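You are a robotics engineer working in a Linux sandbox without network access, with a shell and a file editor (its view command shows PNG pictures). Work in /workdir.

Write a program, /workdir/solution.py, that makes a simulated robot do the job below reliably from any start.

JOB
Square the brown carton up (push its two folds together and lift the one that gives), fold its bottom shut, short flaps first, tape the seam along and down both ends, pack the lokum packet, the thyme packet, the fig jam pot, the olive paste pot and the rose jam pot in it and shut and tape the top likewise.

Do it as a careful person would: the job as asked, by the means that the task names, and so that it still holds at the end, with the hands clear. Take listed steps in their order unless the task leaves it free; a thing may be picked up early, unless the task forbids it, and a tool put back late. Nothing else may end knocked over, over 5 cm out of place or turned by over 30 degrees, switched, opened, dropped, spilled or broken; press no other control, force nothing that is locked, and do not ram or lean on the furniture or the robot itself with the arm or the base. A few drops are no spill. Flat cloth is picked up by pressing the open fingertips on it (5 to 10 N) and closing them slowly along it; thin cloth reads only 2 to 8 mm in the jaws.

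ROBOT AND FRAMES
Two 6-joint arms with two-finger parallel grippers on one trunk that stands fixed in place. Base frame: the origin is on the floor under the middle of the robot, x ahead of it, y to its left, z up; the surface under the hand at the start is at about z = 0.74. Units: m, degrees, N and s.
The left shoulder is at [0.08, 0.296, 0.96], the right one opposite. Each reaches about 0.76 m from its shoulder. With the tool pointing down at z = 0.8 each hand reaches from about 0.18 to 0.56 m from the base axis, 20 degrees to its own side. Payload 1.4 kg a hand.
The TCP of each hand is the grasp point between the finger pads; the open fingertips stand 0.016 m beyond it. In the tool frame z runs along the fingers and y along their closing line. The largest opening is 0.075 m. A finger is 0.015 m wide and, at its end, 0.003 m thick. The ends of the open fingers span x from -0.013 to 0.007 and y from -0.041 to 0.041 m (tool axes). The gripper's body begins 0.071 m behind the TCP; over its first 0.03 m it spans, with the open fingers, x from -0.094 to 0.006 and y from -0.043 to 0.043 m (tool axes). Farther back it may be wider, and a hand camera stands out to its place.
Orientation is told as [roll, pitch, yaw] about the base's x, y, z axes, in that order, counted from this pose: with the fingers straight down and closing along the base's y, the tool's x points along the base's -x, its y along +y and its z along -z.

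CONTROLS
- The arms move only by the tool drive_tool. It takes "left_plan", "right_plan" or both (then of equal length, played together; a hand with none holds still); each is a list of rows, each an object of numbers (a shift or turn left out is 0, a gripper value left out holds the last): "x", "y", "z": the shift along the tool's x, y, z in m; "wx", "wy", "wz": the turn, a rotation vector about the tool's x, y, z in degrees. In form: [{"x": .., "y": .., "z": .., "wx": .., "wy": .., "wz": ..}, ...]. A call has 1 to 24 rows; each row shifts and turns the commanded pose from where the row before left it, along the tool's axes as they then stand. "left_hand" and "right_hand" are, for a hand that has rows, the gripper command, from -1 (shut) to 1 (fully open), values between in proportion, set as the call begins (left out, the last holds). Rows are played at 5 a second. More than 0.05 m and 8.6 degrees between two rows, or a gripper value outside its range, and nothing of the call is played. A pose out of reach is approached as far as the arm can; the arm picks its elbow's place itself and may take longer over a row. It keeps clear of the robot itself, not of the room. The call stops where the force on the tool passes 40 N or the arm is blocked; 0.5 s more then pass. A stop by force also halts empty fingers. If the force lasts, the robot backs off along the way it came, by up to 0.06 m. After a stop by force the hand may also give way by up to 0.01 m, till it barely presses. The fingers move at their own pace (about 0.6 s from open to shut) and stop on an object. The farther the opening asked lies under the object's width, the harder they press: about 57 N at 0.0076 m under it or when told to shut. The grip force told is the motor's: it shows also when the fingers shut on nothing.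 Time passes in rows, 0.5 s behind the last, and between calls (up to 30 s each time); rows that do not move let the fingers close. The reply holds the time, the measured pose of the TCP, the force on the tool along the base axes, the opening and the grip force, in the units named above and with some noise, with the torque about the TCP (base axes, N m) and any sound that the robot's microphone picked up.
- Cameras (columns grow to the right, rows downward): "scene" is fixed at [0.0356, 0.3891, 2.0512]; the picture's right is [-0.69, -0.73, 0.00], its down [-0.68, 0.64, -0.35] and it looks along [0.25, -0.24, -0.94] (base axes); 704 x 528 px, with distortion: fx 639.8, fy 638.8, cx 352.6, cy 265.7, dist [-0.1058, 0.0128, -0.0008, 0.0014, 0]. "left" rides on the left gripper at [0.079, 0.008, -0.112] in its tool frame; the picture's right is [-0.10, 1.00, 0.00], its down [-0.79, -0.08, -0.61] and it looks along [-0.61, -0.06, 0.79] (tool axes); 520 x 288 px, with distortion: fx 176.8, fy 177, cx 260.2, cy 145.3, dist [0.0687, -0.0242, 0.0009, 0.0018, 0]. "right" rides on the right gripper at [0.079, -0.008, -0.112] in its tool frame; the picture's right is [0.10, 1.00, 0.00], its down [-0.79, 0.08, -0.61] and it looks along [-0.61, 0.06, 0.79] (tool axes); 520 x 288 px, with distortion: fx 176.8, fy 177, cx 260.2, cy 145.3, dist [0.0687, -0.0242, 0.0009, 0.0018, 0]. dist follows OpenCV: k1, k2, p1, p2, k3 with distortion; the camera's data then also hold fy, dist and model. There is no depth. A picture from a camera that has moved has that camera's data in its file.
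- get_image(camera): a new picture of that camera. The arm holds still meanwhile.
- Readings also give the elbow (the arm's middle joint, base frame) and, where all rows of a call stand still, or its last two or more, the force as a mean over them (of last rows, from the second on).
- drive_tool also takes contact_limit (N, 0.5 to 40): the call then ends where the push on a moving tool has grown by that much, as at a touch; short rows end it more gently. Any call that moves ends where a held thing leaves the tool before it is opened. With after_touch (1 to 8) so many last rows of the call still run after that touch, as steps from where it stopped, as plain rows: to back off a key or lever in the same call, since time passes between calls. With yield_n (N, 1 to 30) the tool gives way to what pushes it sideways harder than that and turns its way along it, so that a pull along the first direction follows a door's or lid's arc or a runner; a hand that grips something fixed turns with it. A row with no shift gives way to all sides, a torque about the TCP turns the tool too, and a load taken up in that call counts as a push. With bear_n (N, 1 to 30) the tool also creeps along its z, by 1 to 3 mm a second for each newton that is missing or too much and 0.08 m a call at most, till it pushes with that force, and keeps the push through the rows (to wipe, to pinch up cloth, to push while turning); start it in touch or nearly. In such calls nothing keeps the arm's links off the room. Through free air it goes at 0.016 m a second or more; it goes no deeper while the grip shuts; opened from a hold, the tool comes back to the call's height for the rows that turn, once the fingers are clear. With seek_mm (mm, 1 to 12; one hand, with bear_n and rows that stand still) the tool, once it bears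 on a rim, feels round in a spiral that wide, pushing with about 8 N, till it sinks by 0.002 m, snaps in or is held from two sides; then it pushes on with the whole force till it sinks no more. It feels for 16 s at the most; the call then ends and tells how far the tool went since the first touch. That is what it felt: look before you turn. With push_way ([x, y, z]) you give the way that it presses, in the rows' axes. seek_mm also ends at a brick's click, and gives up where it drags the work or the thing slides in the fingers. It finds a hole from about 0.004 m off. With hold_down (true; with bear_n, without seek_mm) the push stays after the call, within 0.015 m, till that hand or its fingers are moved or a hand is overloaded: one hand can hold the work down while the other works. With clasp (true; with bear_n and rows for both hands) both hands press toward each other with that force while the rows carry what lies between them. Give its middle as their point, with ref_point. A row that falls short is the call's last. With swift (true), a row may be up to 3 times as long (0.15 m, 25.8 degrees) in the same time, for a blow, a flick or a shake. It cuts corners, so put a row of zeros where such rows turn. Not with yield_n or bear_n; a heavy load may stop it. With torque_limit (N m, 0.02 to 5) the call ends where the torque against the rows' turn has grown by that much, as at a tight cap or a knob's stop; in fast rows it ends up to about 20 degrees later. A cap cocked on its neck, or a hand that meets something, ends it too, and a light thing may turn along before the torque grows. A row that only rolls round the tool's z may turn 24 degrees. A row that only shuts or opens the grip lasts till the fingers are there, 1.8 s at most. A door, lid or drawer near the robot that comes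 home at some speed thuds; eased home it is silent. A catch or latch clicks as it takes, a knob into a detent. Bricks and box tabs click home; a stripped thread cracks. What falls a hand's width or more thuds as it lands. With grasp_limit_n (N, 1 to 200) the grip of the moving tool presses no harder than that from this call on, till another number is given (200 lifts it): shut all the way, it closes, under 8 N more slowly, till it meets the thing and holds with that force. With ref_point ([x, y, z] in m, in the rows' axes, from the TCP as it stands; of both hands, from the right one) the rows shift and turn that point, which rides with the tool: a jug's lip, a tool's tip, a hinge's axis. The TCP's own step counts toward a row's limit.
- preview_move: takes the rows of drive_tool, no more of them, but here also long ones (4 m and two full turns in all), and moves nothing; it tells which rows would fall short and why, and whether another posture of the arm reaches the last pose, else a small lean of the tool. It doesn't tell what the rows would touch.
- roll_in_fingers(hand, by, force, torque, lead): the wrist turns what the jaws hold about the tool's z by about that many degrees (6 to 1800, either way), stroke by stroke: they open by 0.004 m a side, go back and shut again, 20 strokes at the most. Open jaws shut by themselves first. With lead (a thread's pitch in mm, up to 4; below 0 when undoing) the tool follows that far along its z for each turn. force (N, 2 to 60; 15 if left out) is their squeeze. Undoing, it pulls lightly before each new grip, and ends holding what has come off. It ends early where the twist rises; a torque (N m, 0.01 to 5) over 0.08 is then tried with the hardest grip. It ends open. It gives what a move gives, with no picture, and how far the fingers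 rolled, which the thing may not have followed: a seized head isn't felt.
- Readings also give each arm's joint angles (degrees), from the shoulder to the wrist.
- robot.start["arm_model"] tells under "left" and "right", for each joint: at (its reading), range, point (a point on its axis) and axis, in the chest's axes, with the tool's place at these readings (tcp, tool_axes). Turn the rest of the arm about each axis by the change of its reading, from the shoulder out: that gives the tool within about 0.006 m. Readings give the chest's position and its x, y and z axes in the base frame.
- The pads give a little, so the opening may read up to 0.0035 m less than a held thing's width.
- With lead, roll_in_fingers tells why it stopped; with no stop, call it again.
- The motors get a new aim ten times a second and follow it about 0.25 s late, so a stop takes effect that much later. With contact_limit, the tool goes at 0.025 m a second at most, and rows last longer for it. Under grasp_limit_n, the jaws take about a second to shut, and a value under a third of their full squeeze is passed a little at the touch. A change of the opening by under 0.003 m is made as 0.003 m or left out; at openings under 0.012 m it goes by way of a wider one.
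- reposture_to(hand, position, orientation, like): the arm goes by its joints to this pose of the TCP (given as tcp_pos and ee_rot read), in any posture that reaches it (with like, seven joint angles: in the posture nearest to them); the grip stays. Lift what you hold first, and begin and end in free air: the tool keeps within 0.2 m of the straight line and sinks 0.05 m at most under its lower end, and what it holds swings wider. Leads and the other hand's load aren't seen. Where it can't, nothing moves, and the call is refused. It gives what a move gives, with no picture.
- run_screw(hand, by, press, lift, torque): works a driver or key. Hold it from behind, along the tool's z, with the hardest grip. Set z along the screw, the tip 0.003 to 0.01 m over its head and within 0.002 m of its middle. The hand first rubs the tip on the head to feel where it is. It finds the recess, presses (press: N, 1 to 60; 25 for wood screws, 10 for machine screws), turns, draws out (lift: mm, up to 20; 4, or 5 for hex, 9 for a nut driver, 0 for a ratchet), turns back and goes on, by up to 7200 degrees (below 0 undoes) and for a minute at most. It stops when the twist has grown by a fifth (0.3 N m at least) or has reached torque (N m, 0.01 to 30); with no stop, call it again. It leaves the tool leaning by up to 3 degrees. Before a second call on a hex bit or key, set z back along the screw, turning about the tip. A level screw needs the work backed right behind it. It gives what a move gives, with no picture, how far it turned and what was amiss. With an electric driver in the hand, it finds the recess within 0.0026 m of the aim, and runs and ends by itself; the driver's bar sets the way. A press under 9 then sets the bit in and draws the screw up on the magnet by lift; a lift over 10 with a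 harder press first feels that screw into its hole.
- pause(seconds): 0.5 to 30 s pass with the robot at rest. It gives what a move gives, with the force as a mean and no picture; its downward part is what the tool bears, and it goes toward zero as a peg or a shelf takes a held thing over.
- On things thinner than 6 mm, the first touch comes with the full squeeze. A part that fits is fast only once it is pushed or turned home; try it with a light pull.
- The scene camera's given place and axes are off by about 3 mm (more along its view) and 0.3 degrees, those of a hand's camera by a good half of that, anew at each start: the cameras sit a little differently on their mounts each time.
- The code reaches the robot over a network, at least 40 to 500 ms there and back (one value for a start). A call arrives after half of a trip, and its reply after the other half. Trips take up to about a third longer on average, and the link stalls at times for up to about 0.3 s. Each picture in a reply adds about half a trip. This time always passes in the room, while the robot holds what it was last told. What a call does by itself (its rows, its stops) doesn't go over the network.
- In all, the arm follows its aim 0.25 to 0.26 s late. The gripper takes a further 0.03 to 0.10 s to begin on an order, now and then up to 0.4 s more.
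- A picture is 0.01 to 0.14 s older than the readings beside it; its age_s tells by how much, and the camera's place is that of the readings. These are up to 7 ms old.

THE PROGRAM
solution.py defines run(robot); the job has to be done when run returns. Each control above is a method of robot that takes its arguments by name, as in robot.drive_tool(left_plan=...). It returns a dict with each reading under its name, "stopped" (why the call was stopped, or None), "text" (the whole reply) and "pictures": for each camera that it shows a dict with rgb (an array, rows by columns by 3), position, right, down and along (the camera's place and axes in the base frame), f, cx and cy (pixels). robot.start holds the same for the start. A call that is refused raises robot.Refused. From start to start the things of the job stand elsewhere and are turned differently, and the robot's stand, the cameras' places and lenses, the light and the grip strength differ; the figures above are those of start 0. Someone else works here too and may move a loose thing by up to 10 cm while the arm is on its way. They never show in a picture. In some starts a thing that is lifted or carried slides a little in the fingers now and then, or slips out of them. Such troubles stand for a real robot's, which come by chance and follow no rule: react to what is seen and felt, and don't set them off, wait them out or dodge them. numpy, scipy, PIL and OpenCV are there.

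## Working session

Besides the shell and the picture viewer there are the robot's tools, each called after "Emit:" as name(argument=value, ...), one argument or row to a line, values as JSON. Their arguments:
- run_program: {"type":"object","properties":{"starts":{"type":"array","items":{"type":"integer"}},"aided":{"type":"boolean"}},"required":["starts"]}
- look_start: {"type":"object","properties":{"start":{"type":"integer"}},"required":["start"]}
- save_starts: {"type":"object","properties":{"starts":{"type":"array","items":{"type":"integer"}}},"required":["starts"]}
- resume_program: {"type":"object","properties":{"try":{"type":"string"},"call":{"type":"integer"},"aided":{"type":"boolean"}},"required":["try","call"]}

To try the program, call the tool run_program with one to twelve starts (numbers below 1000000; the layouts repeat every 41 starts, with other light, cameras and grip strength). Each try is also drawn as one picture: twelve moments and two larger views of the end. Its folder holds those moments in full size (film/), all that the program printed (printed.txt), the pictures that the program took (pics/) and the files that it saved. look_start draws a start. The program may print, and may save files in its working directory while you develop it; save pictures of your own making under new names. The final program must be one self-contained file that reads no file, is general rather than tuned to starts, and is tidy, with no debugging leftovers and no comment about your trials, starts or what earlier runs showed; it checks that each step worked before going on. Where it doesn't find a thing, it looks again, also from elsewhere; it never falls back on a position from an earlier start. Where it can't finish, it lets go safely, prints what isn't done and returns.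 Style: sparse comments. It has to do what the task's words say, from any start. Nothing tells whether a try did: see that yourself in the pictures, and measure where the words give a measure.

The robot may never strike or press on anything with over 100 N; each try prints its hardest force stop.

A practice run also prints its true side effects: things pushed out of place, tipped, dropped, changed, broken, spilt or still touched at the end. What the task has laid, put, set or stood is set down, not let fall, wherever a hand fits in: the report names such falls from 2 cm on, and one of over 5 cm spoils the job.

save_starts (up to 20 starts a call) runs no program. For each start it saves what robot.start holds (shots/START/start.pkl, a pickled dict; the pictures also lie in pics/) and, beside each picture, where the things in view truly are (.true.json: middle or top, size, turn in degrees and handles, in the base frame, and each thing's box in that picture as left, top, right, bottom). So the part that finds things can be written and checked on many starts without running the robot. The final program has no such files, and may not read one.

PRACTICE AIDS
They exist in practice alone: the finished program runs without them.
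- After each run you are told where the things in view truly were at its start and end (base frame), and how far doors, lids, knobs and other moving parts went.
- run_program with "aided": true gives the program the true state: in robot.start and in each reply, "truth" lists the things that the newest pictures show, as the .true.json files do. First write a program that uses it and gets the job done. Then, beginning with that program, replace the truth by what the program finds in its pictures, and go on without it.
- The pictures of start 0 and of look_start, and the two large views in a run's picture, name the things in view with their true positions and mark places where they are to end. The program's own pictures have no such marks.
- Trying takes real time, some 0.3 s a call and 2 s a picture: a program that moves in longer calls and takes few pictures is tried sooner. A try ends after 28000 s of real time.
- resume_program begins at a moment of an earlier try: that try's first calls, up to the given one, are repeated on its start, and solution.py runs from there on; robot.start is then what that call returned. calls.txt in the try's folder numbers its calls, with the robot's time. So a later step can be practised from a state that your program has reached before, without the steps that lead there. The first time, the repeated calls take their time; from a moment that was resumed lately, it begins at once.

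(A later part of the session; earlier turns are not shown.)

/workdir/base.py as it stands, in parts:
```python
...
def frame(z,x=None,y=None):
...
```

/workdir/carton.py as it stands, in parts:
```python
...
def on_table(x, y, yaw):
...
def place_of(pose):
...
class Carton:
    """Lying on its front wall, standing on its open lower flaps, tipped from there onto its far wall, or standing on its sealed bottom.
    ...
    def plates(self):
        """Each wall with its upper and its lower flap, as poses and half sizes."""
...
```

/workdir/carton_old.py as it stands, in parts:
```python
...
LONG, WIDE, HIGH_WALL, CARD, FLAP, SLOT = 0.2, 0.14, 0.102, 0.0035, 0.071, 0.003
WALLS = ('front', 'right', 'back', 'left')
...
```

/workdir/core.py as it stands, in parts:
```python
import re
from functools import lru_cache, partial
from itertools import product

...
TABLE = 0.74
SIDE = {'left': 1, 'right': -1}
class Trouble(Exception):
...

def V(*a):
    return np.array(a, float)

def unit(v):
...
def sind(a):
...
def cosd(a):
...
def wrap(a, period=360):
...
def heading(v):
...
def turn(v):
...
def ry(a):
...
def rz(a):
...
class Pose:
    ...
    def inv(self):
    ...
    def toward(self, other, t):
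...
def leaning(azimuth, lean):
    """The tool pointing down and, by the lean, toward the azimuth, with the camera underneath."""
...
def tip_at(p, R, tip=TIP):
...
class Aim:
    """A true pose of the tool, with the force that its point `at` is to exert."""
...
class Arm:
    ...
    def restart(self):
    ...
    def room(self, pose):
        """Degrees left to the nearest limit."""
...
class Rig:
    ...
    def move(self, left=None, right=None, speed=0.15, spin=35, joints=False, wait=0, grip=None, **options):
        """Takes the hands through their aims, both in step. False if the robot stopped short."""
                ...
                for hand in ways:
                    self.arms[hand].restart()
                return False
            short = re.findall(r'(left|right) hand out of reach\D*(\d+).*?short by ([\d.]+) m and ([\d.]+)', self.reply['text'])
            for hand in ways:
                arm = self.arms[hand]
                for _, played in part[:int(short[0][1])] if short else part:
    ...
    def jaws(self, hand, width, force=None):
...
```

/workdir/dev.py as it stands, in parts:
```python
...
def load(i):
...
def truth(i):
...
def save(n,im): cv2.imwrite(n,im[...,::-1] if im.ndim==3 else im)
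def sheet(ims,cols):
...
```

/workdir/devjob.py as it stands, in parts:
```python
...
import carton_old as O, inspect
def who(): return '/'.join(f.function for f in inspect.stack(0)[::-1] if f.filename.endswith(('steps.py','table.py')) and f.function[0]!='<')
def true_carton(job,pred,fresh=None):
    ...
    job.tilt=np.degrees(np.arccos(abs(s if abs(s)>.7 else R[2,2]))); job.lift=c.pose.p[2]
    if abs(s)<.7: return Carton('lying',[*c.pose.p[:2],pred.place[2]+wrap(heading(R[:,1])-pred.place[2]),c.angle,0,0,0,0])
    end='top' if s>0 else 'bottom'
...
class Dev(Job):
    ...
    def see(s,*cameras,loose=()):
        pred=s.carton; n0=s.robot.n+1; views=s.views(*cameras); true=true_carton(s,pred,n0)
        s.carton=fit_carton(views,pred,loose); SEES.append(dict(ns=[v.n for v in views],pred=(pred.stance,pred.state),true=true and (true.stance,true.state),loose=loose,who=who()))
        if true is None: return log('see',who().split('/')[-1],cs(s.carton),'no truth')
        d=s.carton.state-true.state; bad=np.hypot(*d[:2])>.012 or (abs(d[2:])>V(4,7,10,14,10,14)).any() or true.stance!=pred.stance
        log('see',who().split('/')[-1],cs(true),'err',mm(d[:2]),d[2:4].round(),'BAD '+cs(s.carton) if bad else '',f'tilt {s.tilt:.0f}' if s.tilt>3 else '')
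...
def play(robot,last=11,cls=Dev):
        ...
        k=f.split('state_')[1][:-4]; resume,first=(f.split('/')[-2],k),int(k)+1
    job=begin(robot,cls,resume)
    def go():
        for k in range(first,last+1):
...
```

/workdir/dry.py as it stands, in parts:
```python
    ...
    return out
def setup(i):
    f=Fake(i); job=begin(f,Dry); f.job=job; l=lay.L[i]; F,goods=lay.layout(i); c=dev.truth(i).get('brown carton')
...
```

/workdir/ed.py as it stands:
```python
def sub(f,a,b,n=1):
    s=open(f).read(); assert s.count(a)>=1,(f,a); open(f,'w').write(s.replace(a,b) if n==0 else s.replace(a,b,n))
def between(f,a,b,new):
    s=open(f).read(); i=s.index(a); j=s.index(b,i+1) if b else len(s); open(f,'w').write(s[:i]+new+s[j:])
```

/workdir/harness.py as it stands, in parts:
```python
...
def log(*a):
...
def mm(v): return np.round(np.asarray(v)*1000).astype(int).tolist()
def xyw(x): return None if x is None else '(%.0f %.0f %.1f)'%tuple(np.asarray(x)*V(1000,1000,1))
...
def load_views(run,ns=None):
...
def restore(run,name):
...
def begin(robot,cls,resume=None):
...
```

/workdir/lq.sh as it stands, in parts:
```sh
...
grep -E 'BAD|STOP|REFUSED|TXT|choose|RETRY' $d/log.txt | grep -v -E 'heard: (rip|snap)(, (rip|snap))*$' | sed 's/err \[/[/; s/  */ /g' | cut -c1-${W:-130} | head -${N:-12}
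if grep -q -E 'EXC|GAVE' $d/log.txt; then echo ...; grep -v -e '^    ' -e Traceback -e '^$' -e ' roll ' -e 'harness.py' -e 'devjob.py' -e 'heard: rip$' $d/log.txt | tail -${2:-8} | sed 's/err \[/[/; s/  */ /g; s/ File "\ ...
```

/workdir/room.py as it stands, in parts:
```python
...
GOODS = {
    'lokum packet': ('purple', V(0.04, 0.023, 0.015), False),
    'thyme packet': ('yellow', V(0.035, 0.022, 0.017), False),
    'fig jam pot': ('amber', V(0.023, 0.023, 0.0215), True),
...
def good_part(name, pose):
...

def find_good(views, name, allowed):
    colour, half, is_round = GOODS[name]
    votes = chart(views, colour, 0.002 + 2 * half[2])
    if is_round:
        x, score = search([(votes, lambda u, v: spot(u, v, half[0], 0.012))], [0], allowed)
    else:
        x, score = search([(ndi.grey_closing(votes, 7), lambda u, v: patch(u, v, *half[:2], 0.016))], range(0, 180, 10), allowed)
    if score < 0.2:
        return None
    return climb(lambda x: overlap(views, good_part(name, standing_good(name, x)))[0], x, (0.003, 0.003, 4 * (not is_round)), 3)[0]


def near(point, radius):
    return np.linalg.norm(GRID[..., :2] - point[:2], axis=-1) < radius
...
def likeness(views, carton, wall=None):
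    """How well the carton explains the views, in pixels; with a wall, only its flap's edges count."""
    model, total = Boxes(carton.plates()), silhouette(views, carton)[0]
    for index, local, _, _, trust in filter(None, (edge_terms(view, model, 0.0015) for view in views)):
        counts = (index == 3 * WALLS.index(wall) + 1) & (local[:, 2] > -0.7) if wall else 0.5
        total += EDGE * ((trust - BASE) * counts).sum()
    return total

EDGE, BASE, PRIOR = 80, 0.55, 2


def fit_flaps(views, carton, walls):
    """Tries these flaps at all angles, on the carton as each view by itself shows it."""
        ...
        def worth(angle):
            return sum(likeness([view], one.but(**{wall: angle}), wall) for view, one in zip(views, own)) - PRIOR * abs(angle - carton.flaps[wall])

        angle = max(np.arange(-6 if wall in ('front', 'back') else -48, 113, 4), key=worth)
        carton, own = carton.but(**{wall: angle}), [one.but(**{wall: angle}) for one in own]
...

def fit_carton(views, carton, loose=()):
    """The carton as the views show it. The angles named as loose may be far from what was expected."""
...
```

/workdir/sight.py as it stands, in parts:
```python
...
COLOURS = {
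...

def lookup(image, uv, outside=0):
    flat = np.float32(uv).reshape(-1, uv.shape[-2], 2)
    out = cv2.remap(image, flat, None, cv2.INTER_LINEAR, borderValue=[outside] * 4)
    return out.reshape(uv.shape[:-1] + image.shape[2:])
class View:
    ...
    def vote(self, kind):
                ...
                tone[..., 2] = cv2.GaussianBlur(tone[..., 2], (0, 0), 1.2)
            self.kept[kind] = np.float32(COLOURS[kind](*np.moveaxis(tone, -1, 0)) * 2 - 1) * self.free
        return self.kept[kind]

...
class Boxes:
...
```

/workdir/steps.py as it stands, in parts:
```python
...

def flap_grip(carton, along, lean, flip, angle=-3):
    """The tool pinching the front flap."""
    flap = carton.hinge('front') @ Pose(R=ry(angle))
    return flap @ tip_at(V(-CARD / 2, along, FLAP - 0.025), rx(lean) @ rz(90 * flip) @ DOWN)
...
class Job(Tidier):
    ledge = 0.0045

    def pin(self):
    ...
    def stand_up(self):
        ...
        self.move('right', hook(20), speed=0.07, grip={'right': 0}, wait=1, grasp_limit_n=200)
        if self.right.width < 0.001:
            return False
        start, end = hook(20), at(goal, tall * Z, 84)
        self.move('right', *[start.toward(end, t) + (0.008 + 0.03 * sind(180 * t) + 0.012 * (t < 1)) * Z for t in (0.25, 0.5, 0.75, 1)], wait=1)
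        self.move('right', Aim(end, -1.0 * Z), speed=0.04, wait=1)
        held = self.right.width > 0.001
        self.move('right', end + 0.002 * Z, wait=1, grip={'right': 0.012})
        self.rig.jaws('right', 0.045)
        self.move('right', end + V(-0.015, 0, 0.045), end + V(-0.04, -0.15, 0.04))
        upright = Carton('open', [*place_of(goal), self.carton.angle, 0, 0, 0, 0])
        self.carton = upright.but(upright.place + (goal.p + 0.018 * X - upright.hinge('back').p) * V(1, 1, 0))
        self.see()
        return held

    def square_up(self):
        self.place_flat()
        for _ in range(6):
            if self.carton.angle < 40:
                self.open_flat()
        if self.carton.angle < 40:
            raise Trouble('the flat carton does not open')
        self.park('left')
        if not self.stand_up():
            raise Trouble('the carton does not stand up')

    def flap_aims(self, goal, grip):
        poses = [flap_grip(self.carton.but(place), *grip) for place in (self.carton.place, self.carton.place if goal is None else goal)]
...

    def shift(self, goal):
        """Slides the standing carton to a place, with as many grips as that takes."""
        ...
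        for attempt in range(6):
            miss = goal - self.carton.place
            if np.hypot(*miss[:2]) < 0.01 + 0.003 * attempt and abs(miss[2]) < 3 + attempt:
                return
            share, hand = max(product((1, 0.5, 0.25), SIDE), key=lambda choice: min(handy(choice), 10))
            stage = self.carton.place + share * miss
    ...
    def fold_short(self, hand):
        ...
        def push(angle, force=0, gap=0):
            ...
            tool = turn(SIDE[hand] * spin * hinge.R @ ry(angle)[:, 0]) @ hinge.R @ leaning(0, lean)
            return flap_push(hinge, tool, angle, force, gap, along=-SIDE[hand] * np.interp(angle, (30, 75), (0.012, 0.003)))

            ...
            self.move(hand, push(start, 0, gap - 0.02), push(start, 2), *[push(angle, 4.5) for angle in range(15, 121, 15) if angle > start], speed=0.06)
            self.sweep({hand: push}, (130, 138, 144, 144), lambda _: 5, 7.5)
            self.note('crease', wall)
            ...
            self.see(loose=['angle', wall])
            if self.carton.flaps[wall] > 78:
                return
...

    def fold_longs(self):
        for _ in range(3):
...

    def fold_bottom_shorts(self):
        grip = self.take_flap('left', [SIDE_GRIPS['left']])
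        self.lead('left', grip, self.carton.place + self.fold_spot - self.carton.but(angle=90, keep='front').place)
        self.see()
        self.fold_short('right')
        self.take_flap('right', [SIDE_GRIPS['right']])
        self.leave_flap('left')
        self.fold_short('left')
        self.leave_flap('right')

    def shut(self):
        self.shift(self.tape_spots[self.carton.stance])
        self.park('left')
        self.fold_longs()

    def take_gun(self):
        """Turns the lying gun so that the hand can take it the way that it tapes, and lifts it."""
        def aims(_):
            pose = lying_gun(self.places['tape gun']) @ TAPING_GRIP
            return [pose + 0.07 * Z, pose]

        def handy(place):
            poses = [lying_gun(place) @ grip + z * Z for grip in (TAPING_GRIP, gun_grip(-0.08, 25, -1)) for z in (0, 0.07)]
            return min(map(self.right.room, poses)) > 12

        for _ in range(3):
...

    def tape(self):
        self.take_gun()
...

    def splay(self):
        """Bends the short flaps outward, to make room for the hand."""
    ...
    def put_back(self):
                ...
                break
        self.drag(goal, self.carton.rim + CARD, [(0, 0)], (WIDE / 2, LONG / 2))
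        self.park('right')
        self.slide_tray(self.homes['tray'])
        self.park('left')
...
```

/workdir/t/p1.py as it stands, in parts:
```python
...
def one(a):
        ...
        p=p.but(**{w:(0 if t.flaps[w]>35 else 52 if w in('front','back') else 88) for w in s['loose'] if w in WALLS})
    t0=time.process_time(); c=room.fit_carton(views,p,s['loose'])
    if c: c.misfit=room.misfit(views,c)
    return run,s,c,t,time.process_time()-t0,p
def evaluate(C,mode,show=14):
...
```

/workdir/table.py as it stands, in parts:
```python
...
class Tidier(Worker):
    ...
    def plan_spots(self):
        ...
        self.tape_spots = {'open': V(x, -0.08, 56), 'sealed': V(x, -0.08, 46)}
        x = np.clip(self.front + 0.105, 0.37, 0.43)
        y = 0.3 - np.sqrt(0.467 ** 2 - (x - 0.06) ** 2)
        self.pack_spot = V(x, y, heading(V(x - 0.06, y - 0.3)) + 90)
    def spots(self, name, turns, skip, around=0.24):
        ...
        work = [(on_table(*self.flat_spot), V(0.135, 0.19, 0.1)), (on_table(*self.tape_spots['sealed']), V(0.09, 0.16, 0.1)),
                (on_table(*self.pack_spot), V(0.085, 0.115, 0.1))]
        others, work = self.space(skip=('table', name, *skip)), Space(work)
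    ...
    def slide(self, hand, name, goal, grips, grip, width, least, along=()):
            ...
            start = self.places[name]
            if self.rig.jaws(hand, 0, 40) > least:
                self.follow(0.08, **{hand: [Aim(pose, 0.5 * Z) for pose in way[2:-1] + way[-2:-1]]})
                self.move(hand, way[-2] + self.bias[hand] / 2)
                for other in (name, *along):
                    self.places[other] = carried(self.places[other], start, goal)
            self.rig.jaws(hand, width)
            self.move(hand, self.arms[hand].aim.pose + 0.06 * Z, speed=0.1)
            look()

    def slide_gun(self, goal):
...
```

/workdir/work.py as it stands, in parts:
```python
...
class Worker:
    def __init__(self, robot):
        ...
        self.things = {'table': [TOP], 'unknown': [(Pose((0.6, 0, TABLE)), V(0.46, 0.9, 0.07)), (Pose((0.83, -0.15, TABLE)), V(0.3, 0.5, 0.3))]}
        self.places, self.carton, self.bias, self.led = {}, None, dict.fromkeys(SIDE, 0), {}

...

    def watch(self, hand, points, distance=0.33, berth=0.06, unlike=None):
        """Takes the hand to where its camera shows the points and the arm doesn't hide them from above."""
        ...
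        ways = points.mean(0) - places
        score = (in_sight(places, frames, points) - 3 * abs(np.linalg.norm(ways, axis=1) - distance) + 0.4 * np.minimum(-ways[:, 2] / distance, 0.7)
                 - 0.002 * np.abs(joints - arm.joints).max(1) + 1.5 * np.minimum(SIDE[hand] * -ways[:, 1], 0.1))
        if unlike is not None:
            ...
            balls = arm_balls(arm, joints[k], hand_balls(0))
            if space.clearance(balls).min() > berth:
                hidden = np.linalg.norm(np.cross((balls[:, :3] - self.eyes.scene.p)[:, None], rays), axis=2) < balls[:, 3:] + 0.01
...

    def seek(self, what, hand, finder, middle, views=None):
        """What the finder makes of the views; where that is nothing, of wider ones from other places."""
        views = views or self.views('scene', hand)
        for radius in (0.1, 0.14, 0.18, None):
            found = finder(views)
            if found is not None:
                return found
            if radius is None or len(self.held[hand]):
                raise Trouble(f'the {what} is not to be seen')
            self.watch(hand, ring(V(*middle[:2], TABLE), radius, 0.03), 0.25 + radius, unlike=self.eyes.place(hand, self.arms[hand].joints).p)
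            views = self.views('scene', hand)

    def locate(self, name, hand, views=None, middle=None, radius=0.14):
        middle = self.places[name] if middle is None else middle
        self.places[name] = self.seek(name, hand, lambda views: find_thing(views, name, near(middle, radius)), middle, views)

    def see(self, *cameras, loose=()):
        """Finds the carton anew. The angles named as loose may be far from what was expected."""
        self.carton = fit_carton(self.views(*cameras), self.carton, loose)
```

View /workdir/v/a.png

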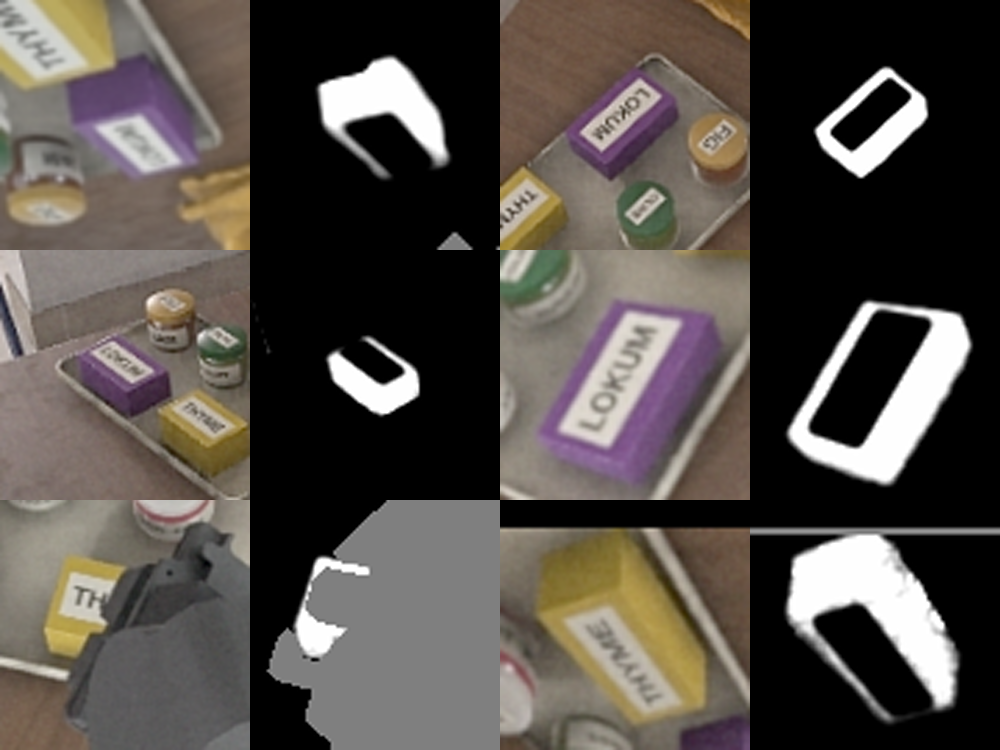

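```bash
cd /workdir && cat > t/e1.py <<'E'
import sys; sys.path.insert(0,'/workdir')
from ed import *
sub('sight.py',"""            self.kept[kind] = np.float32(COLOURS[kind](*np.moveaxis(tone, -1, 0)) * 2 - 1) * self.free
""","""            vote = np.float32(COLOURS[kind](*np.moveaxis(tone, -1, 0)) * 2 - 1) * self.free
            if kind in LABELLED:
                for blob in cv2.findContours(np.uint8(vote > 0.3), cv2.RETR_EXTERNAL, cv2.CHAIN_APPROX_SIMPLE)[0]:
                    if len(blob) > 6:
                        cv2.fillConvexPoly(vote, cv2.convexHull(blob), 1)
            self.kept[kind] = vote
""")
sub('sight.py',"""

def lookup(""","""LABELLED = ('purple', 'yellow', 'green')


def lookup(""")
between('room.py','def find_good(','def near(',
'''def find_good(views, name, allowed):
    colour, half, is_round = GOODS[name]
    votes = chart(views, colour, 0.002 + 2 * half[2] if is_round else 1.5 * half[2])
    x, score = search([(votes, lambda u, v: spot(u, v, half[0], 0.012) if is_round else patch(u, v, *half[:2] + 0.004, 0.016))],
                      [0] if is_round else range(0, 180, 15), allowed)
    if score < 0.2:
        return None
    fits = [climb(lambda x: overlap(views, good_part(name, standing_good(name, x)))[0], x + V(0, 0, yaw), (0.004, 0.004, 8 * (not is_round)), 3)
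            for yaw in ([0] if is_round else (0, 45, 90, 135))]
    return max(fits, key=lambda fit: fit[1])[0]


''')
E
python t/e1.py; cat > t/q1.py <<'E'
import sys; sys.path.insert(0,'/workdir'); sys.path.insert(0,'/workdir/t')
from p0 import *
for d in sorted(glob.glob('runs/07[12]*')+glob.glob('runs/05[89]*')):
    run=d[5:]; S=pickle.load(open(d+'/shots.pkl','rb')); n0=int([l for l in open(d+'/log.txt') if '== 0' in l][0].split()[0][1:]); ns=[s['n'] for s in S if s['n']<=n0]
    try: views=load_views(run,ns)
    except Exception as e: print(run,'no pics'); continue
    T={k:t for v in views for k,t in v.truth.items()}; out=[]
    for name in GOODS:
        t=V(*T[name]['centre'][:2],T[name]['yaw'])
        for vs,r in ([(views[:-2],.36)] if 'lokum' in name else [])+[(views[-2:],.16),(views[-1:],.16),(views[-2:-1],.16)]:
            x=find_good(vs,name,near(t,r))
            if x is None: out.append(f'{name[:3]}{len(vs)}{vs[-1].camera[0]}:None'); continue
            e=x-t; e[2]=wrap(e[2],180)*('pot' not in name)
            if np.hypot(*e[:2])>.011 or abs(e[2])>4: out.append(f'{name[:3]}{len(vs)}{vs[-1].camera[0]}:{xyw(e)}')
    print(run,*out)
E
python t/q1.py
```

```text
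058_start1 thy1l:(-5 1 -9.0)
058_start34 thy1l:(-9 8 11.0) oli1l:(-18 11 0.0)
058_start7
059_start13 thy1l:(1 4 8.0) ros1l:(12 -8 0.0)
059_start34 thy1l:(-3 0 9.0) oli1l:(-18 7 0.0)
059_start7
071_start13 thy1l:(2 1 5.0)
071_start22 fig1l:(-11 16 0.0) oli1l:(-1 12 0.0)
071_start4 thy1s:(-2 7 -5.0)
071_start7
072_start13 thy2l:(2 -1 5.0) thy1l:(0 2 7.0)
072_start22 thy2l:(2 7 -5.0) oli1l:(-2 13 0.0)
072_start4 lok27r:(-3 8 -5.0) ros1s:(-1 14 0.0)
072_start7 lok1l:(3 0 -5.0)
```

```bash
cd /workdir && cat > t/q2.py <<'E'
import sys; sys.path.insert(0,'/workdir'); sys.path.insert(0,'/workdir/t')
from p0 import *
ims=[]
for run,n in (('072_start13',225),('072_start13',236),('072_start7',142)):
    S=pickle.load(open(f'runs/{run}/shots.pkl','rb')); n=min((s['n'] for s in S if s['camera']=='scene'),key=lambda k:abs(k-n)); v=load_views(run,[n])[0]
    u=np.int32(v.project(V(.41,-.19,.93))); im=(255*(v.rgb/255.)**.7).astype(np.uint8)[u[1]-65:u[1]+65,u[0]-75:u[0]+55]; ims.append(cv2.resize(im,(400,400),interpolation=cv2.INTER_CUBIC))
save('/workdir/v/a.png',sheet(ims,3))
E
python t/q2.py; for s in 7 22 4; do sed -n '/== 2/,/== 3/p' runs/072_start$s/log.txt | sed -n '3,9p' | cut -c1-90; done; sed -n 215,222p runs/072_start13/calls.txt | cut -c1-200
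```

```text
#135 see fold_bottom_shorts o(392 -155 -0.2) 59 -2,1,1,0 err [8, -3] [ 0. -1.]  
#138 swp 130 r[-2,-6,0][0,-3,-4] gap 71
#139 swp 138 r[-1,-2,-1][0,-3,-4] gap 73
#140 swp 144 r[0,-1,2][0,-3,-3] gap 77
#141 swp 144 r[-1,-1,-1][0,-3,-4] gap 77
#142 note crease far o(403 -126 -0.2) 86 -2,140,0,0 0
#147 see fold_short o(403 -126 -0.1) 87 -2,119,0,0 err [8, -4] [0. 1.] BAD o(411 -130 0.1)
#175 see fold_bottom_shorts o(399 -162 0.3) 60 -2,0,1,0 err [0, 5] [-1.  0.]  
#178 swp 130 r[-3,-6,1][0,-3,-4] gap 68
#179 swp 138 r[-2,-3,0][0,-3,-4] gap 71
#180 swp 144 r[-2,0,0][0,-3,-3] gap 75
#181 swp 144 r[-3,-1,-2][1,-3,-3] gap 75
#182 note crease far o(408 -135 0.0) 86 -3,139,1,0 0
#187 see fold_short o(408 -134 0.1) 87 -3,104,0,0 err [2, 8] [-0.  4.] BAD o(410 -126 0.0)
#161 see fold_bottom_shorts o(399 -161 -0.3) 59 -2,0,1,0 err [1, 7] [ 0. -1.]  
#164 swp 130 r[-2,-4,0][0,-3,-4] gap 64
#165 swp 138 r[0,-3,0][0,-3,-4] gap 68
#166 swp 144 r[-1,-1,0][0,-3,-3] gap 71
#167 swp 144 r[-1,-1,-1][0,-3,-3] gap 70
#168 note crease far o(408 -134 -0.4) 86 -2,139,1,0 0
#173 see fold_short o(408 -134 -0.4) 87 -2,114,1,0 err [1, 5] [0. 0.] BAD o(409 -129 -0.3)
215 358.6 s get_image
216 359.0 s get_image
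217 361.6 s drive_tool
218 367.2 s drive_tool
219 368.1 s drive_tool
220 369.0 s drive_tool
221 370.0 s drive_tool
222 370.9 s drive_tool
```

View /workdir/v/a.png

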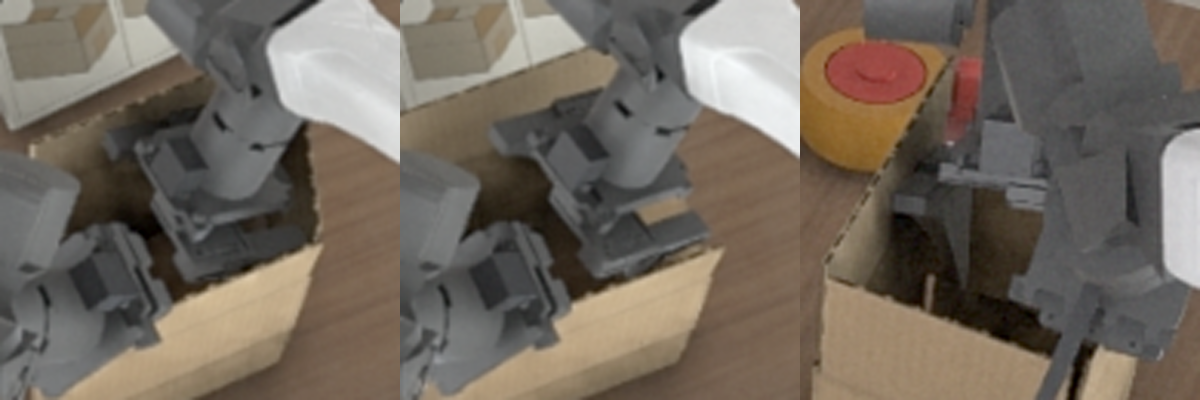

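```bash
cd /workdir && grep -H 'note pin' runs/07[12]*/log.txt | cut -c6-90; grep -A3 -h 'see fold_bottom_shorts' runs/071_start13/log.txt | cut -c1-90; grep -h 'gun wall\|gun top' runs/072*/log.txt | cut -c1-140; ls runs/072_start13; python - <<'E'
import sys; sys.path.insert(0,'/workdir')
from harness import *
import devjob
for r in ('072_start13','071_start13','072_start7','072_start22','072_start4'):
    j=restore(r,0)[0]; print(r,j.right.errors[:8].round(1),mm(j.right.errors[8:11]),j.left.errors[:8].round(1),mm(j.left.errors[8:11]),j.eyes.scene_errors[:3].round(2),mm(j.eyes.scene_errors[3:]))
E
```

```text
071_start13/log.txt:#151 note pin -5.7 7.0 8.1 2.6
071_start22/log.txt:#129 note pin -4.0 5.0 4.2 3.3
071_start4/log.txt:#98 note pin -3.5 5.0 5.1 1.3
071_start4/log.txt:#118 note pin -4.1 5.5 5.0 5.2 5.8 6.5 2.3
071_start7/log.txt:#94 note pin -2.5 4.4 4.4 4.9 5.8 3.2
072_start13/log.txt:#170 note pin -6.3 5.9 5.3 3.0
072_start22/log.txt:#131 note pin -3.7 4.7 4.7 3.2
072_start4/log.txt:#98 note pin -2.5 5.7 9.3 8.3
072_start4/log.txt:#116 note pin -3.0 6.4 4.3 2.6
072_start7/log.txt:#91 note pin -3.2 5.8 5.7 2.7
#196 see fold_bottom_shorts o(395 -149 0.6) 58 -2,1,1,0 err [5, -5] [-1. -0.]  
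#199 swp 130 r[0,-4,2][0,-3,-4] gap 67
#200 swp 138 r[-4,-3,-2][0,-3,-4] gap 71
#201 swp 144 r[0,-1,-1][0,-3,-3] gap 74
#397 note gun wall 7.0 -113.3 roller [-2, -113, 110] off [0, 10, 0] o(418 -80 57.4) 87 90,90,90,90
#408 note gun top roller [-4, -47, 184] off [0, 8, -1] o(418 -79 57.3) 87 90,90,90,90
#331 note gun wall 7.0 -113.8 roller [3, -114, 112] off [-6, 2, -3] o(418 -91 55.2) 87 89,90,90,90
#342 note gun top roller [-3, -47, 188] off [-5, 0, -4] o(419 -91 55.0) 87 90,90,90,90
#321 note gun wall 7.0 -114.7 roller [0, -115, 113] off [-6, 2, 2] o(414 -97 54.3) 87 88,90,90,90
#332 note gun top roller [-1, -50, 184] off [-6, 1, -1] o(416 -96 54.4) 87 90,90,90,90
#285 note gun wall 7.0 -114.7 roller [0, -115, 113] off [-4, 12, 1] o(421 -79 55.5) 87 89,90,90,90
#296 note gun top roller [-4, -48, 185] off [-4, 13, -2] o(421 -78 55.4) 87 90,90,90,90
calls.txt
film
film.png
log.txt
pics
printed.txt
sees.pkl
shots.pkl
solution.py
state_0.pkl
state_1.pkl
state_2.pkl
state_3.pkl
state_4.pkl
state_5.pkl
072_start13 [ 0.7 -0.  -0.1 -2.1  3.5 -1.2 -0.1 -0.6] [-5, 3, -2] [ 0.7  0.4  0.5  0.9  0.4  0.  -0.5 -1.7] [13, -1, -11] [ 0.05  0.31 -0.17] [1, 1, 1]
071_start13 [ 0.7 -0.   0.1 -2.3  3.5 -1.2 -0.  -0.7] [-4, 3, -2] [ 0.7  0.5  0.6  0.8  0.4  0.1 -0.5 -1.9] [13, 0, -11] [ 0.07  0.3  -0.15] [1, 1, 1]
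072_start7 [-0.9 -0.4  0.  -4.6 -2.   4.2 -0.4 -0.4] [-13, -6, 1] [-0.4  0.3  0.4  0.8 -1.8 -2.  -0.3 -1.4] [13, -2, -8] [ 0.19 -0.05 -0.12] [0, 1, -2]
072_start22 [ 0.   0.5 -0.4 -2.  -0.2  1.3 -0.1 -1.3] [-10, 2, -3] [-0.1  0.2 -0.1  2.5 -0.3 -3.8 -0.1 -0.8] [12, 3, -7] [-0.04  0.09 -0.12] [1, 2, 5]
072_start4 [-0.4  1.  -0.2 -2.1 -2.4 -1.9 -0.1 -1.6] [-7, 3, -1] [ 0.4  0.2 -0.1  2.7  2.5  0.3 -0.4 -1.2] [8, 3, -8] [-0.06  0.06 -0.38] [0, -1, -3]
```

```bash
cd /workdir && cat > t/e1.py <<'E'
import sys; sys.path.insert(0,'/workdir')
from ed import *
# ---- perception tidy
sub('room.py',"""    model, total = Boxes(carton.plates()), silhouette(views, carton)[0]""","""    model, total = Boxes(carton.plates()), silhouette(views, carton)[0]""")
sub('room.py',"total += EDGE * ((trust - BASE) * counts).sum()","total += 80 * ((trust - 0.55) * counts).sum()")
sub('room.py',"EDGE, BASE, PRIOR = 80, 0.55, 2\n\n\n","")
sub('room.py',"- PRIOR * abs(angle","- 2 * abs(angle")
sub('room.py',"-48, 113, 4","-48, 121, 4")
between('room.py','def fit_carton(',None,
'''def find_carton(views, guesses, loose=()):
    """The guess that the views bear out best, fitted to them, or None. The angles named as loose may be far off."""
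    fits = []
    for guess in guesses:
        walls = [wall for wall in WALLS if wall in loose and guess.stance in ('open', 'sealed')]
        for start in (guess, guess.but(**dict.fromkeys(walls, 0)))[:1 + bool(walls)]:
            found = fit_place(views, start, loose)
            found = fit_flaps(views, found, walls) if walls else found
            fits.append((likeness(views, found) - 2 * abs(found.state - guess.state)[4:].sum(), found))
    found = max(fits, key=lambda fit: fit[0])[1]
    trusts = [trust for view in views if (terms := edge_terms(view, Boxes(found.plates()), 0.0015)) for trust in terms[4]]
    return found if len(trusts) > 60 and np.mean(trusts) > 0.47 and silhouette(views, found)[0] > 0 else None


def tape_points(carton, part):
    """Points where the tape belongs, on the top or on an end wall, and their face's normal."""
    if part == 'top':
        return carton.frame @ np.array([[x, y, carton.rim + CARD] for x in (-0.006, 0.006) for y in np.linspace(-0.09, 0.09, 19)]), Z
    hinge = carton.hinge(part)
    return hinge @ np.array([[-CARD, y, -depth] for y in (-0.006, 0.006) for depth in np.linspace(0.004, 0.03, 6)]), -hinge.R[:, 0]


def tape_share(views, points, normal):
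    """The share of the points that have tape on them, or None if too few are seen."""
    votes = seen = np.zeros(len(points))
    for view in views:
        way, uv = view.pose.p - points, view.project(points)[None]
        facing = way @ normal / np.linalg.norm(way, axis=1)
        weight = np.where(facing > 0.25, facing, 0)
        votes, seen = votes + weight * lookup(view.vote('orange'), uv)[0], seen + weight * lookup(view.free, uv)[0]
    return np.mean(votes[seen > 0.2] > 0) if np.mean(seen > 0.2) > 0.8 else None
''')
# ---- worker
sub('core.py',"""def V(*a):""","""class Slipped(Trouble):
    pass


def V(*a):""")
sub('core.py',"""                    self.arms[hand].restart()
                return False
""","""                    self.arms[hand].restart()
                if 'left the tool' in self.reply['stopped']:
                    raise Slipped('what the hand held has slipped out')
                return False
""")
sub('work.py',"self.places, self.carton, self.bias, self.led = {}, None, dict.fromkeys(SIDE, 0), {}","self.places, self.bias, self.led = {}, dict.fromkeys(SIDE, 0), {}\n        self.carton, self.or_else = None, []")
sub('work.py',"def watch(self, hand, points, distance=0.33, berth=0.06, unlike=None):","def watch(self, hand, points, distance=0.33, unlike=None, facing=Z):")
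sub('work.py',"""        score = (in_sight(places, frames, points) - 3 * abs(np.linalg.norm(ways, axis=1) - distance) + 0.4 * np.minimum(-ways[:, 2] / distance, 0.7)
""","""        far = np.linalg.norm(ways, axis=1)
        score = (in_sight(places, frames, points) - 3 * abs(far - distance) + 1.5 * np.minimum(-ways @ facing / far, 0.6)
""")
sub('work.py',".min() > berth:",".min() > 0.05:")
between('work.py','    def seek(self',None,
'''    def seek(self, what, hand, finder, middle, views=None):
        """What the finder makes of the views; where that is nothing, of wider ones from other places."""
        views = views or self.views('scene', hand)
        for radius in (0.1, 0.14, 0.18, None):
            found = finder(views)
            if found is not None:
                return found
            if radius is None:
                raise Trouble(f'the {what} is not to be seen')
            self.watch(hand, ring(V(*middle[:2], TABLE), radius, 0.03), 0.25 + radius, self.eyes.place(hand, self.arms[hand].joints).p)
            views = self.views('scene', hand)

    def locate(self, name, hand, views=None, middle=None, radius=0.14):
        middle = self.places[name] if middle is None else middle
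        self.places[name] = self.seek(name, hand, lambda views: find_thing(views, name, near(middle, radius)), middle, views)

    def see(self, *cameras, loose=()):
        """Finds the carton anew, from where the hands are."""
        found = find_carton(self.views(*cameras), [self.carton, *self.or_else], loose)
        if found is None:
            raise Trouble('the carton is not as expected')
        self.carton, self.or_else = found, []
''')
# ---- table
sub('table.py',"""                (on_table(*self.pack_spot), V(0.085, 0.115, 0.1))]""","""                (on_table(*self.pack_spot), V(0.085, 0.115, 0.1)), (on_table(*self.turn_spot) @ Pose((0.205, 0.075, 0)), V(0.03, 0.035, 0.1))]""")
sub('table.py',"""        x = np.clip(self.front + 0.105, 0.37, 0.43)
""","""        self.turn_spot = V(x + 0.005, -0.105, 58)
        x = np.clip(self.front + 0.105, 0.37, 0.43)
""")
between('table.py',"            if self.rig.jaws(hand, 0, 40) > least:","            self.rig.jaws(hand, width)",
"""            if self.rig.jaws(hand, 0, 40) > least:
                hold = self.arms[hand].pose
                with suppress(Slipped):
                    self.follow(0.08, **{hand: [Aim(pose, 0.5 * Z) for pose in way[2:-1] + way[-2:-1]]})
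                    self.move(hand, way[-2] + self.bias[hand] / 2)
                end = place_of(self.arms[hand].pose @ hold.inv() @ on_table(*start))
                for other in (name, *along):
                    self.places[other] = carried(self.places[other], start, end)
""")
sub('core.py',"import re\n","import re\nfrom contextlib import suppress\n")
# ---- steps
sub('steps.py','''def flap_grip(carton, along, lean, flip, angle=-3):
    """The tool pinching the front flap."""
    flap = carton.hinge('front') @ Pose(R=ry(angle))''','''def flap_grip(carton, along, lean, flip):
    """The tool pinching the front flap."""
    flap = carton.hinge('front') @ Pose(R=ry(carton.flaps['front'] if carton.flaps['front'] > 12 else -3))''')
between('steps.py',"        if self.right.width < 0.001:\n            return False","    def flap_aims(",
'''        if self.right.width < 0.001:
            raise Trouble('the flap of the lying carton is not to be taken')
        start, end = hook(20), at(goal, tall * Z, 84)
        upright = Carton('open', [*place_of(goal), self.carton.angle, 0, 0, 0, 0])
        self.or_else = [self.carton]
        self.carton = upright.but(upright.place + (goal.p + 0.018 * X - upright.hinge('back').p) * V(1, 1, 0))
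        self.move('right', *[start.toward(end, t) + (0.008 + 0.03 * sind(180 * t) + 0.012 * (t < 1)) * Z for t in (0.25, 0.5, 0.75, 1)], wait=1)
        self.move('right', Aim(end, -1.0 * Z), speed=0.04, wait=1)
        self.move('right', end + 0.002 * Z, wait=1, grip={'right': 0.012})
        self.rig.jaws('right', 0.045)
        self.move('right', end + V(-0.015, 0, 0.045), end + V(-0.04, -0.15, 0.04))
        self.see(loose=['angle'])

    def square_up(self):
        for _ in range(9):
            if self.carton.stance != 'lying':
                return
            if self.carton.angle < 40:
                self.place_flat()
                self.open_flat()
            else:
                self.park('left')
                self.stand_up()
        raise Trouble('the flat carton does not open')

''')
sub('steps.py','''    def shift(self, goal):''','''    def is_at(self, place, slack=1):
        miss = place - self.carton.place
        return np.hypot(*miss[:2]) < 0.01 * slack and abs(miss[2]) < 3 * slack

    def shift(self, goal, slack=1):''')
sub('steps.py','''            miss = goal - self.carton.place
            if np.hypot(*miss[:2]) < 0.01 + 0.003 * attempt and abs(miss[2]) < 3 + attempt:
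                return
''','''            if self.is_at(goal, slack + 0.3 * attempt):
                return
            miss = goal - self.carton.place
''')
between('steps.py',"            return flap_push(hinge, tool, angle, force, gap, along=","            self.sweep({hand: push}, (130",
'''            radius, along = np.interp(angle, (0, 90), (0.051, 0.058)), -SIDE[hand] * np.interp(angle, (30, 75), (0.012, 0.002))
            return flap_push(hinge, tool, angle, force, gap, radius, along)

        wall = SHORT[hand]
        for _ in range(3):
            square, start = self.carton.but(angle=90, keep='front'), np.clip(self.carton.flaps[wall] - 15, 0, 40)
            gap = 0.025 + 0.1 * max(0, cosd(self.carton.angle) / sind(self.carton.angle)) * (hand == 'right')
            self.travel(hand, push(start, 0, gap), 0.075)
            self.move(hand, push(start, 0, gap - 0.02), push(start, 2), *[push(angle, 4.5) for angle in (15, 30, 45) if angle > start], speed=0.06)
            self.move(hand, *[push(angle, 4.5) for angle in range(60, 121, 15)], speed=0.06, grip={hand: 0.05})
''')
sub('steps.py',"if self.carton.flaps[wall] > 78:","if self.carton.flaps[wall] > 70:")
between('steps.py',"    def fold_longs(self):","    def take_gun(self):",
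'''    def fold_bottom_shorts(self):
        """One hand holds the carton by its front flap while the other folds."""
        if self.carton.flaps['far'] < 60:
            goal = self.carton.place + self.fold_spot - self.carton.but(angle=90, keep='front').place
            self.shift(goal, 10)
            self.lead('left', self.take_flap('left', [SIDE_GRIPS['left']]), goal)
            self.see()
            self.fold_short('right')
        if self.carton.flaps['near'] < 60:
            self.take_flap('right', [SIDE_GRIPS['right']])
            self.leave_flap('left')
            self.fold_short('left')
            self.leave_flap('right')

    def fold_longs(self):
        self.shift(self.tape_spots[self.carton.stance])
        for _ in range(3):
            if self.carton.flaps['back'] < 42:
                self.park('left')
                self.fold_back_flap()
        if self.carton.flaps['back'] < 42:
            raise Trouble('the back long flap does not stay folded')
        self.bend_long('front', 82, 43, 12)

''')
between('steps.py',"    def tape(self):","    def splay(self):",
'''    def check_tape(self):
        """Whether the tape lies along the seam and down both ends."""
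        shares = {'top': tape_share(self.views('scene'), *tape_points(self.carton, 'top'))}
        for part, hand in (('top', 'left'), ('near', 'left'), ('far', 'right')):
            points, normal = tape_points(self.carton, part)
            for attempt in range(3):
                if shares.get(part) is None:
                    self.watch(hand, points, 0.26, self.eyes.place(hand, self.arms[hand].joints).p if attempt else None, normal)
                    shares[part] = tape_share(self.views(hand), points, normal)
        self.note('tape', shares)
        return all(share is None or share > 0.8 for share in shares.values())

    def tape(self):
        spot = self.tape_spots[self.carton.stance]
        if self.carton.flaps['front'] < 75:
            self.shift(spot, 2.3)
        elif not self.is_at(spot, 3):
            self.drag_shut(spot)
        self.take_gun()
        self.hold_flaps()
        if not self.is_at(spot, 4):
            raise Trouble('the carton is not in its place for taping')
        self.run_tape()
        self.park('left')
        self.lay_gun()
        self.carton, self.or_else = self.carton.but(front=90, back=90), [self.carton.but(front=55, back=55)]
        self.see()
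        self.taped = self.carton.flaps['front'] > 80
        if not self.check_tape():
            raise Trouble('the tape does not lie right')

    def drag_shut(self, goal):
        self.park('left')
        behind = -0.025 * unit(self.carton.frame.R.T @ ((goal - self.carton.place) * V(1, 1, 0)))
        self.drag(goal, self.carton.rim + CARD, [behind[:2]], (WIDE / 2, LONG / 2))

    def tip_over(self, force):
        """Lifts the carton between two fingertips beside its centre of weight, so that it swings a quarter turn. They grip only when nearly level."""
        def pivot(hand, option, y, z, gap=0, force=0):
            side, point = SIDE[hand], V(0, 0, 0.016)
            pose = tip_at(V(side * (WIDE / 2 + CARD + gap), y, z), leaning(90 + 90 * side + option[0], 78) @ rz(option[1]), point)
            return Aim(self.carton.frame @ pose, -side * force * self.carton.frame.R[:, 0], point)

        def aims(hand, option):
            return [pivot(hand, option, *at) for at in ((y, z, 0.025), (y, z), (y - 0.02, top), (y - 0.02, 0.103, 0.025))]

        def both(*way, **options):
            self.rig.move(**{hand: [pivot(hand, chosen[hand], *at) for at in way] for hand in SIDE}, **options)
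            self.note('tips', way[-1])

        def space():
            return self.space(skip=['carton'], more=[(self.carton.frame @ Pose((0, 0, 0.15)), V(WIDE / 2 - 0.002, LONG / 2 + 0.05, 0.16))])

        first = self.carton.stance == 'open'
        y, z, top = (0.04, 0.115, 0.2) if first else (0.057, 0.1035, 0.172)
        chosen, options = {}, list(product((0, 5, 10, 15, 20), (0, -15, 15)))
        if first and not all(self.choose(hand, options, partial(aims, hand), 0, space()) for hand in SIDE):
            self.drag_shut(self.turn_spot)
        for hand in SIDE:
            chosen[hand] = self.approach(hand, options, partial(aims, hand), 0, lambda: self.see('scene', hand), space=space(),
                                         cost=lambda option: 0.25 * abs(option[0] - 5) + 0.1 * abs(option[1]), ample=10)
        for hand in SIDE:
            self.reach(hand, pivot(hand, chosen[hand], y, z, 0.012).pose)
        both((y, z, 0.002), (y, z, 0, force), speed=0.04, wait=1)
        both((y - 0.01, z + 0.04, 0, force), (y - 0.02, top, 0, force), speed=0.06, wait=10)
        both((y - 0.02, top - 0.05, 0, force), (y - 0.02, 0.103, 0, force), speed=0.05)
        both((y - 0.02, 0.103), (y - 0.02, 0.106, 0.025), speed=0.05)
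        ends = (('tipped', 0.013), ('open', -0.02), ('sealed', 0.06)) if first else (('sealed', 0.037), ('tipped', -0.02))
        self.carton, *self.or_else = [Carton(stance, [*place_of(self.carton.frame @ Pose(along * Y))[:2], self.carton.place[2],
                                                      *((93, 0, 0, 0, 0) if stance == 'sealed' else (87, 90, 90, 90, 90))]) for stance, along in ends]
        self.see()

    def turn_over(self):
        for force in (5, 5, 4, 6, 3.5, 5):
            if self.carton.stance != 'sealed':
                self.tip_over(force)
        if self.carton.stance != 'sealed':
            raise Trouble('the carton does not turn over')
        self.taped = False

''')
sub('steps.py',"""        self.drag(goal, self.carton.rim + CARD, [(0, 0)], (WIDE / 2, LONG / 2))
        self.park('right')
        self.slide_tray""","""        if shift:
            self.drag_shut(goal)
        self.park('right')
        self.slide_tray""")
sub('steps.py',"    ledge = 0.0045\n","    ledge, taped = 0.0045, False\n")
# ---- dev
sub('devjob.py',"'shut'","'fold_longs'",0)
between('devjob.py',"        s.carton=fit_carton(views,pred,loose)","        d=s.carton.state",
"""        found=find_carton(views,[pred,*s.or_else],loose); SEES.append(dict(ns=[v.n for v in views],pred=(pred.stance,pred.state),true=true and (true.stance,true.state),loose=loose,who=who(),or_else=[(c.stance,c.state) for c in s.or_else]))
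        if found is None:
            log('see BAD none',who().split('/')[-1],cs(true),'pred',cs(pred))
            if not (s.crutch and true): raise Trouble('the carton is not as expected')
        s.carton,s.or_else=found or true,[]
        if true is None: return log('see',who().split('/')[-1],cs(s.carton),'no truth')
""")
sub('devjob.py',"(abs(d[2:])>V(4,7,10,14,10,14)).any() or true.stance!=pred.stance","(abs(d[2:])*(np.minimum(s.carton.state,true.state)[2:]<V(999,999,999,78,999,78))>V(4,7,11,14,11,14)).any() or true.stance!=s.carton.stance")
sub('devjob.py',"    if abs(s)<.7: return","""    if abs(s)<.7 and abs(R[2,0])>.7:
        job.tilt=np.degrees(np.arccos(abs(R[2,0]))); return Carton('tipped',[*c.pose.p[:2],pred.place[2]+wrap(heading(R[:,1])-90-pred.place[2],180),c.angle,90,90,90,90])
    if abs(s)<.7: return""")
sub('devjob.py',"    job=begin(robot,cls,resume)\n","    job=begin(robot,cls,resume); job.or_else=[]\n    if resume and not hasattr(job,'turn_spot'): job.plan_spots()\n")
sub('t/p1.py',"room.fit_carton(views,p,s['loose'])","room.find_carton(views,[p]+[Carton(*o) for o in s.get('or_else',[])],s['loose'])")
sub('t/p1.py',"    if c: c.misfit=room.misfit(views,c)\n","    if c: c.misfit=[np.mean([x for v in views if (e:=edge_terms(v,Boxes(c.plates()),.0015)) for x in e[4]])]\n")
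sub('dry.py',"def setup(i):","Dry.check_tape=lambda s:True\ndef setup(i):")
E
python t/e1.py; timeout 550 python dry.py 123456789ab 34 13 2>&1 | cut -c1-150
```

```text
layout 34 front 218 rear 628
   ROOMr tape/run_tape 7
   TIGHTl tape/run_tape 1 [ 24.  61.  32.  74.  39. -74.]
   time 959
layout 13 front 222 rear 606
   tray (485 126 -75.0) (546 206 -30.0)
   ROOMr tape/run_tape 7
   TIGHTl tape/run_tape 1 [ 24.  61.  32.  74.  39. -74.]
   time 1028
```

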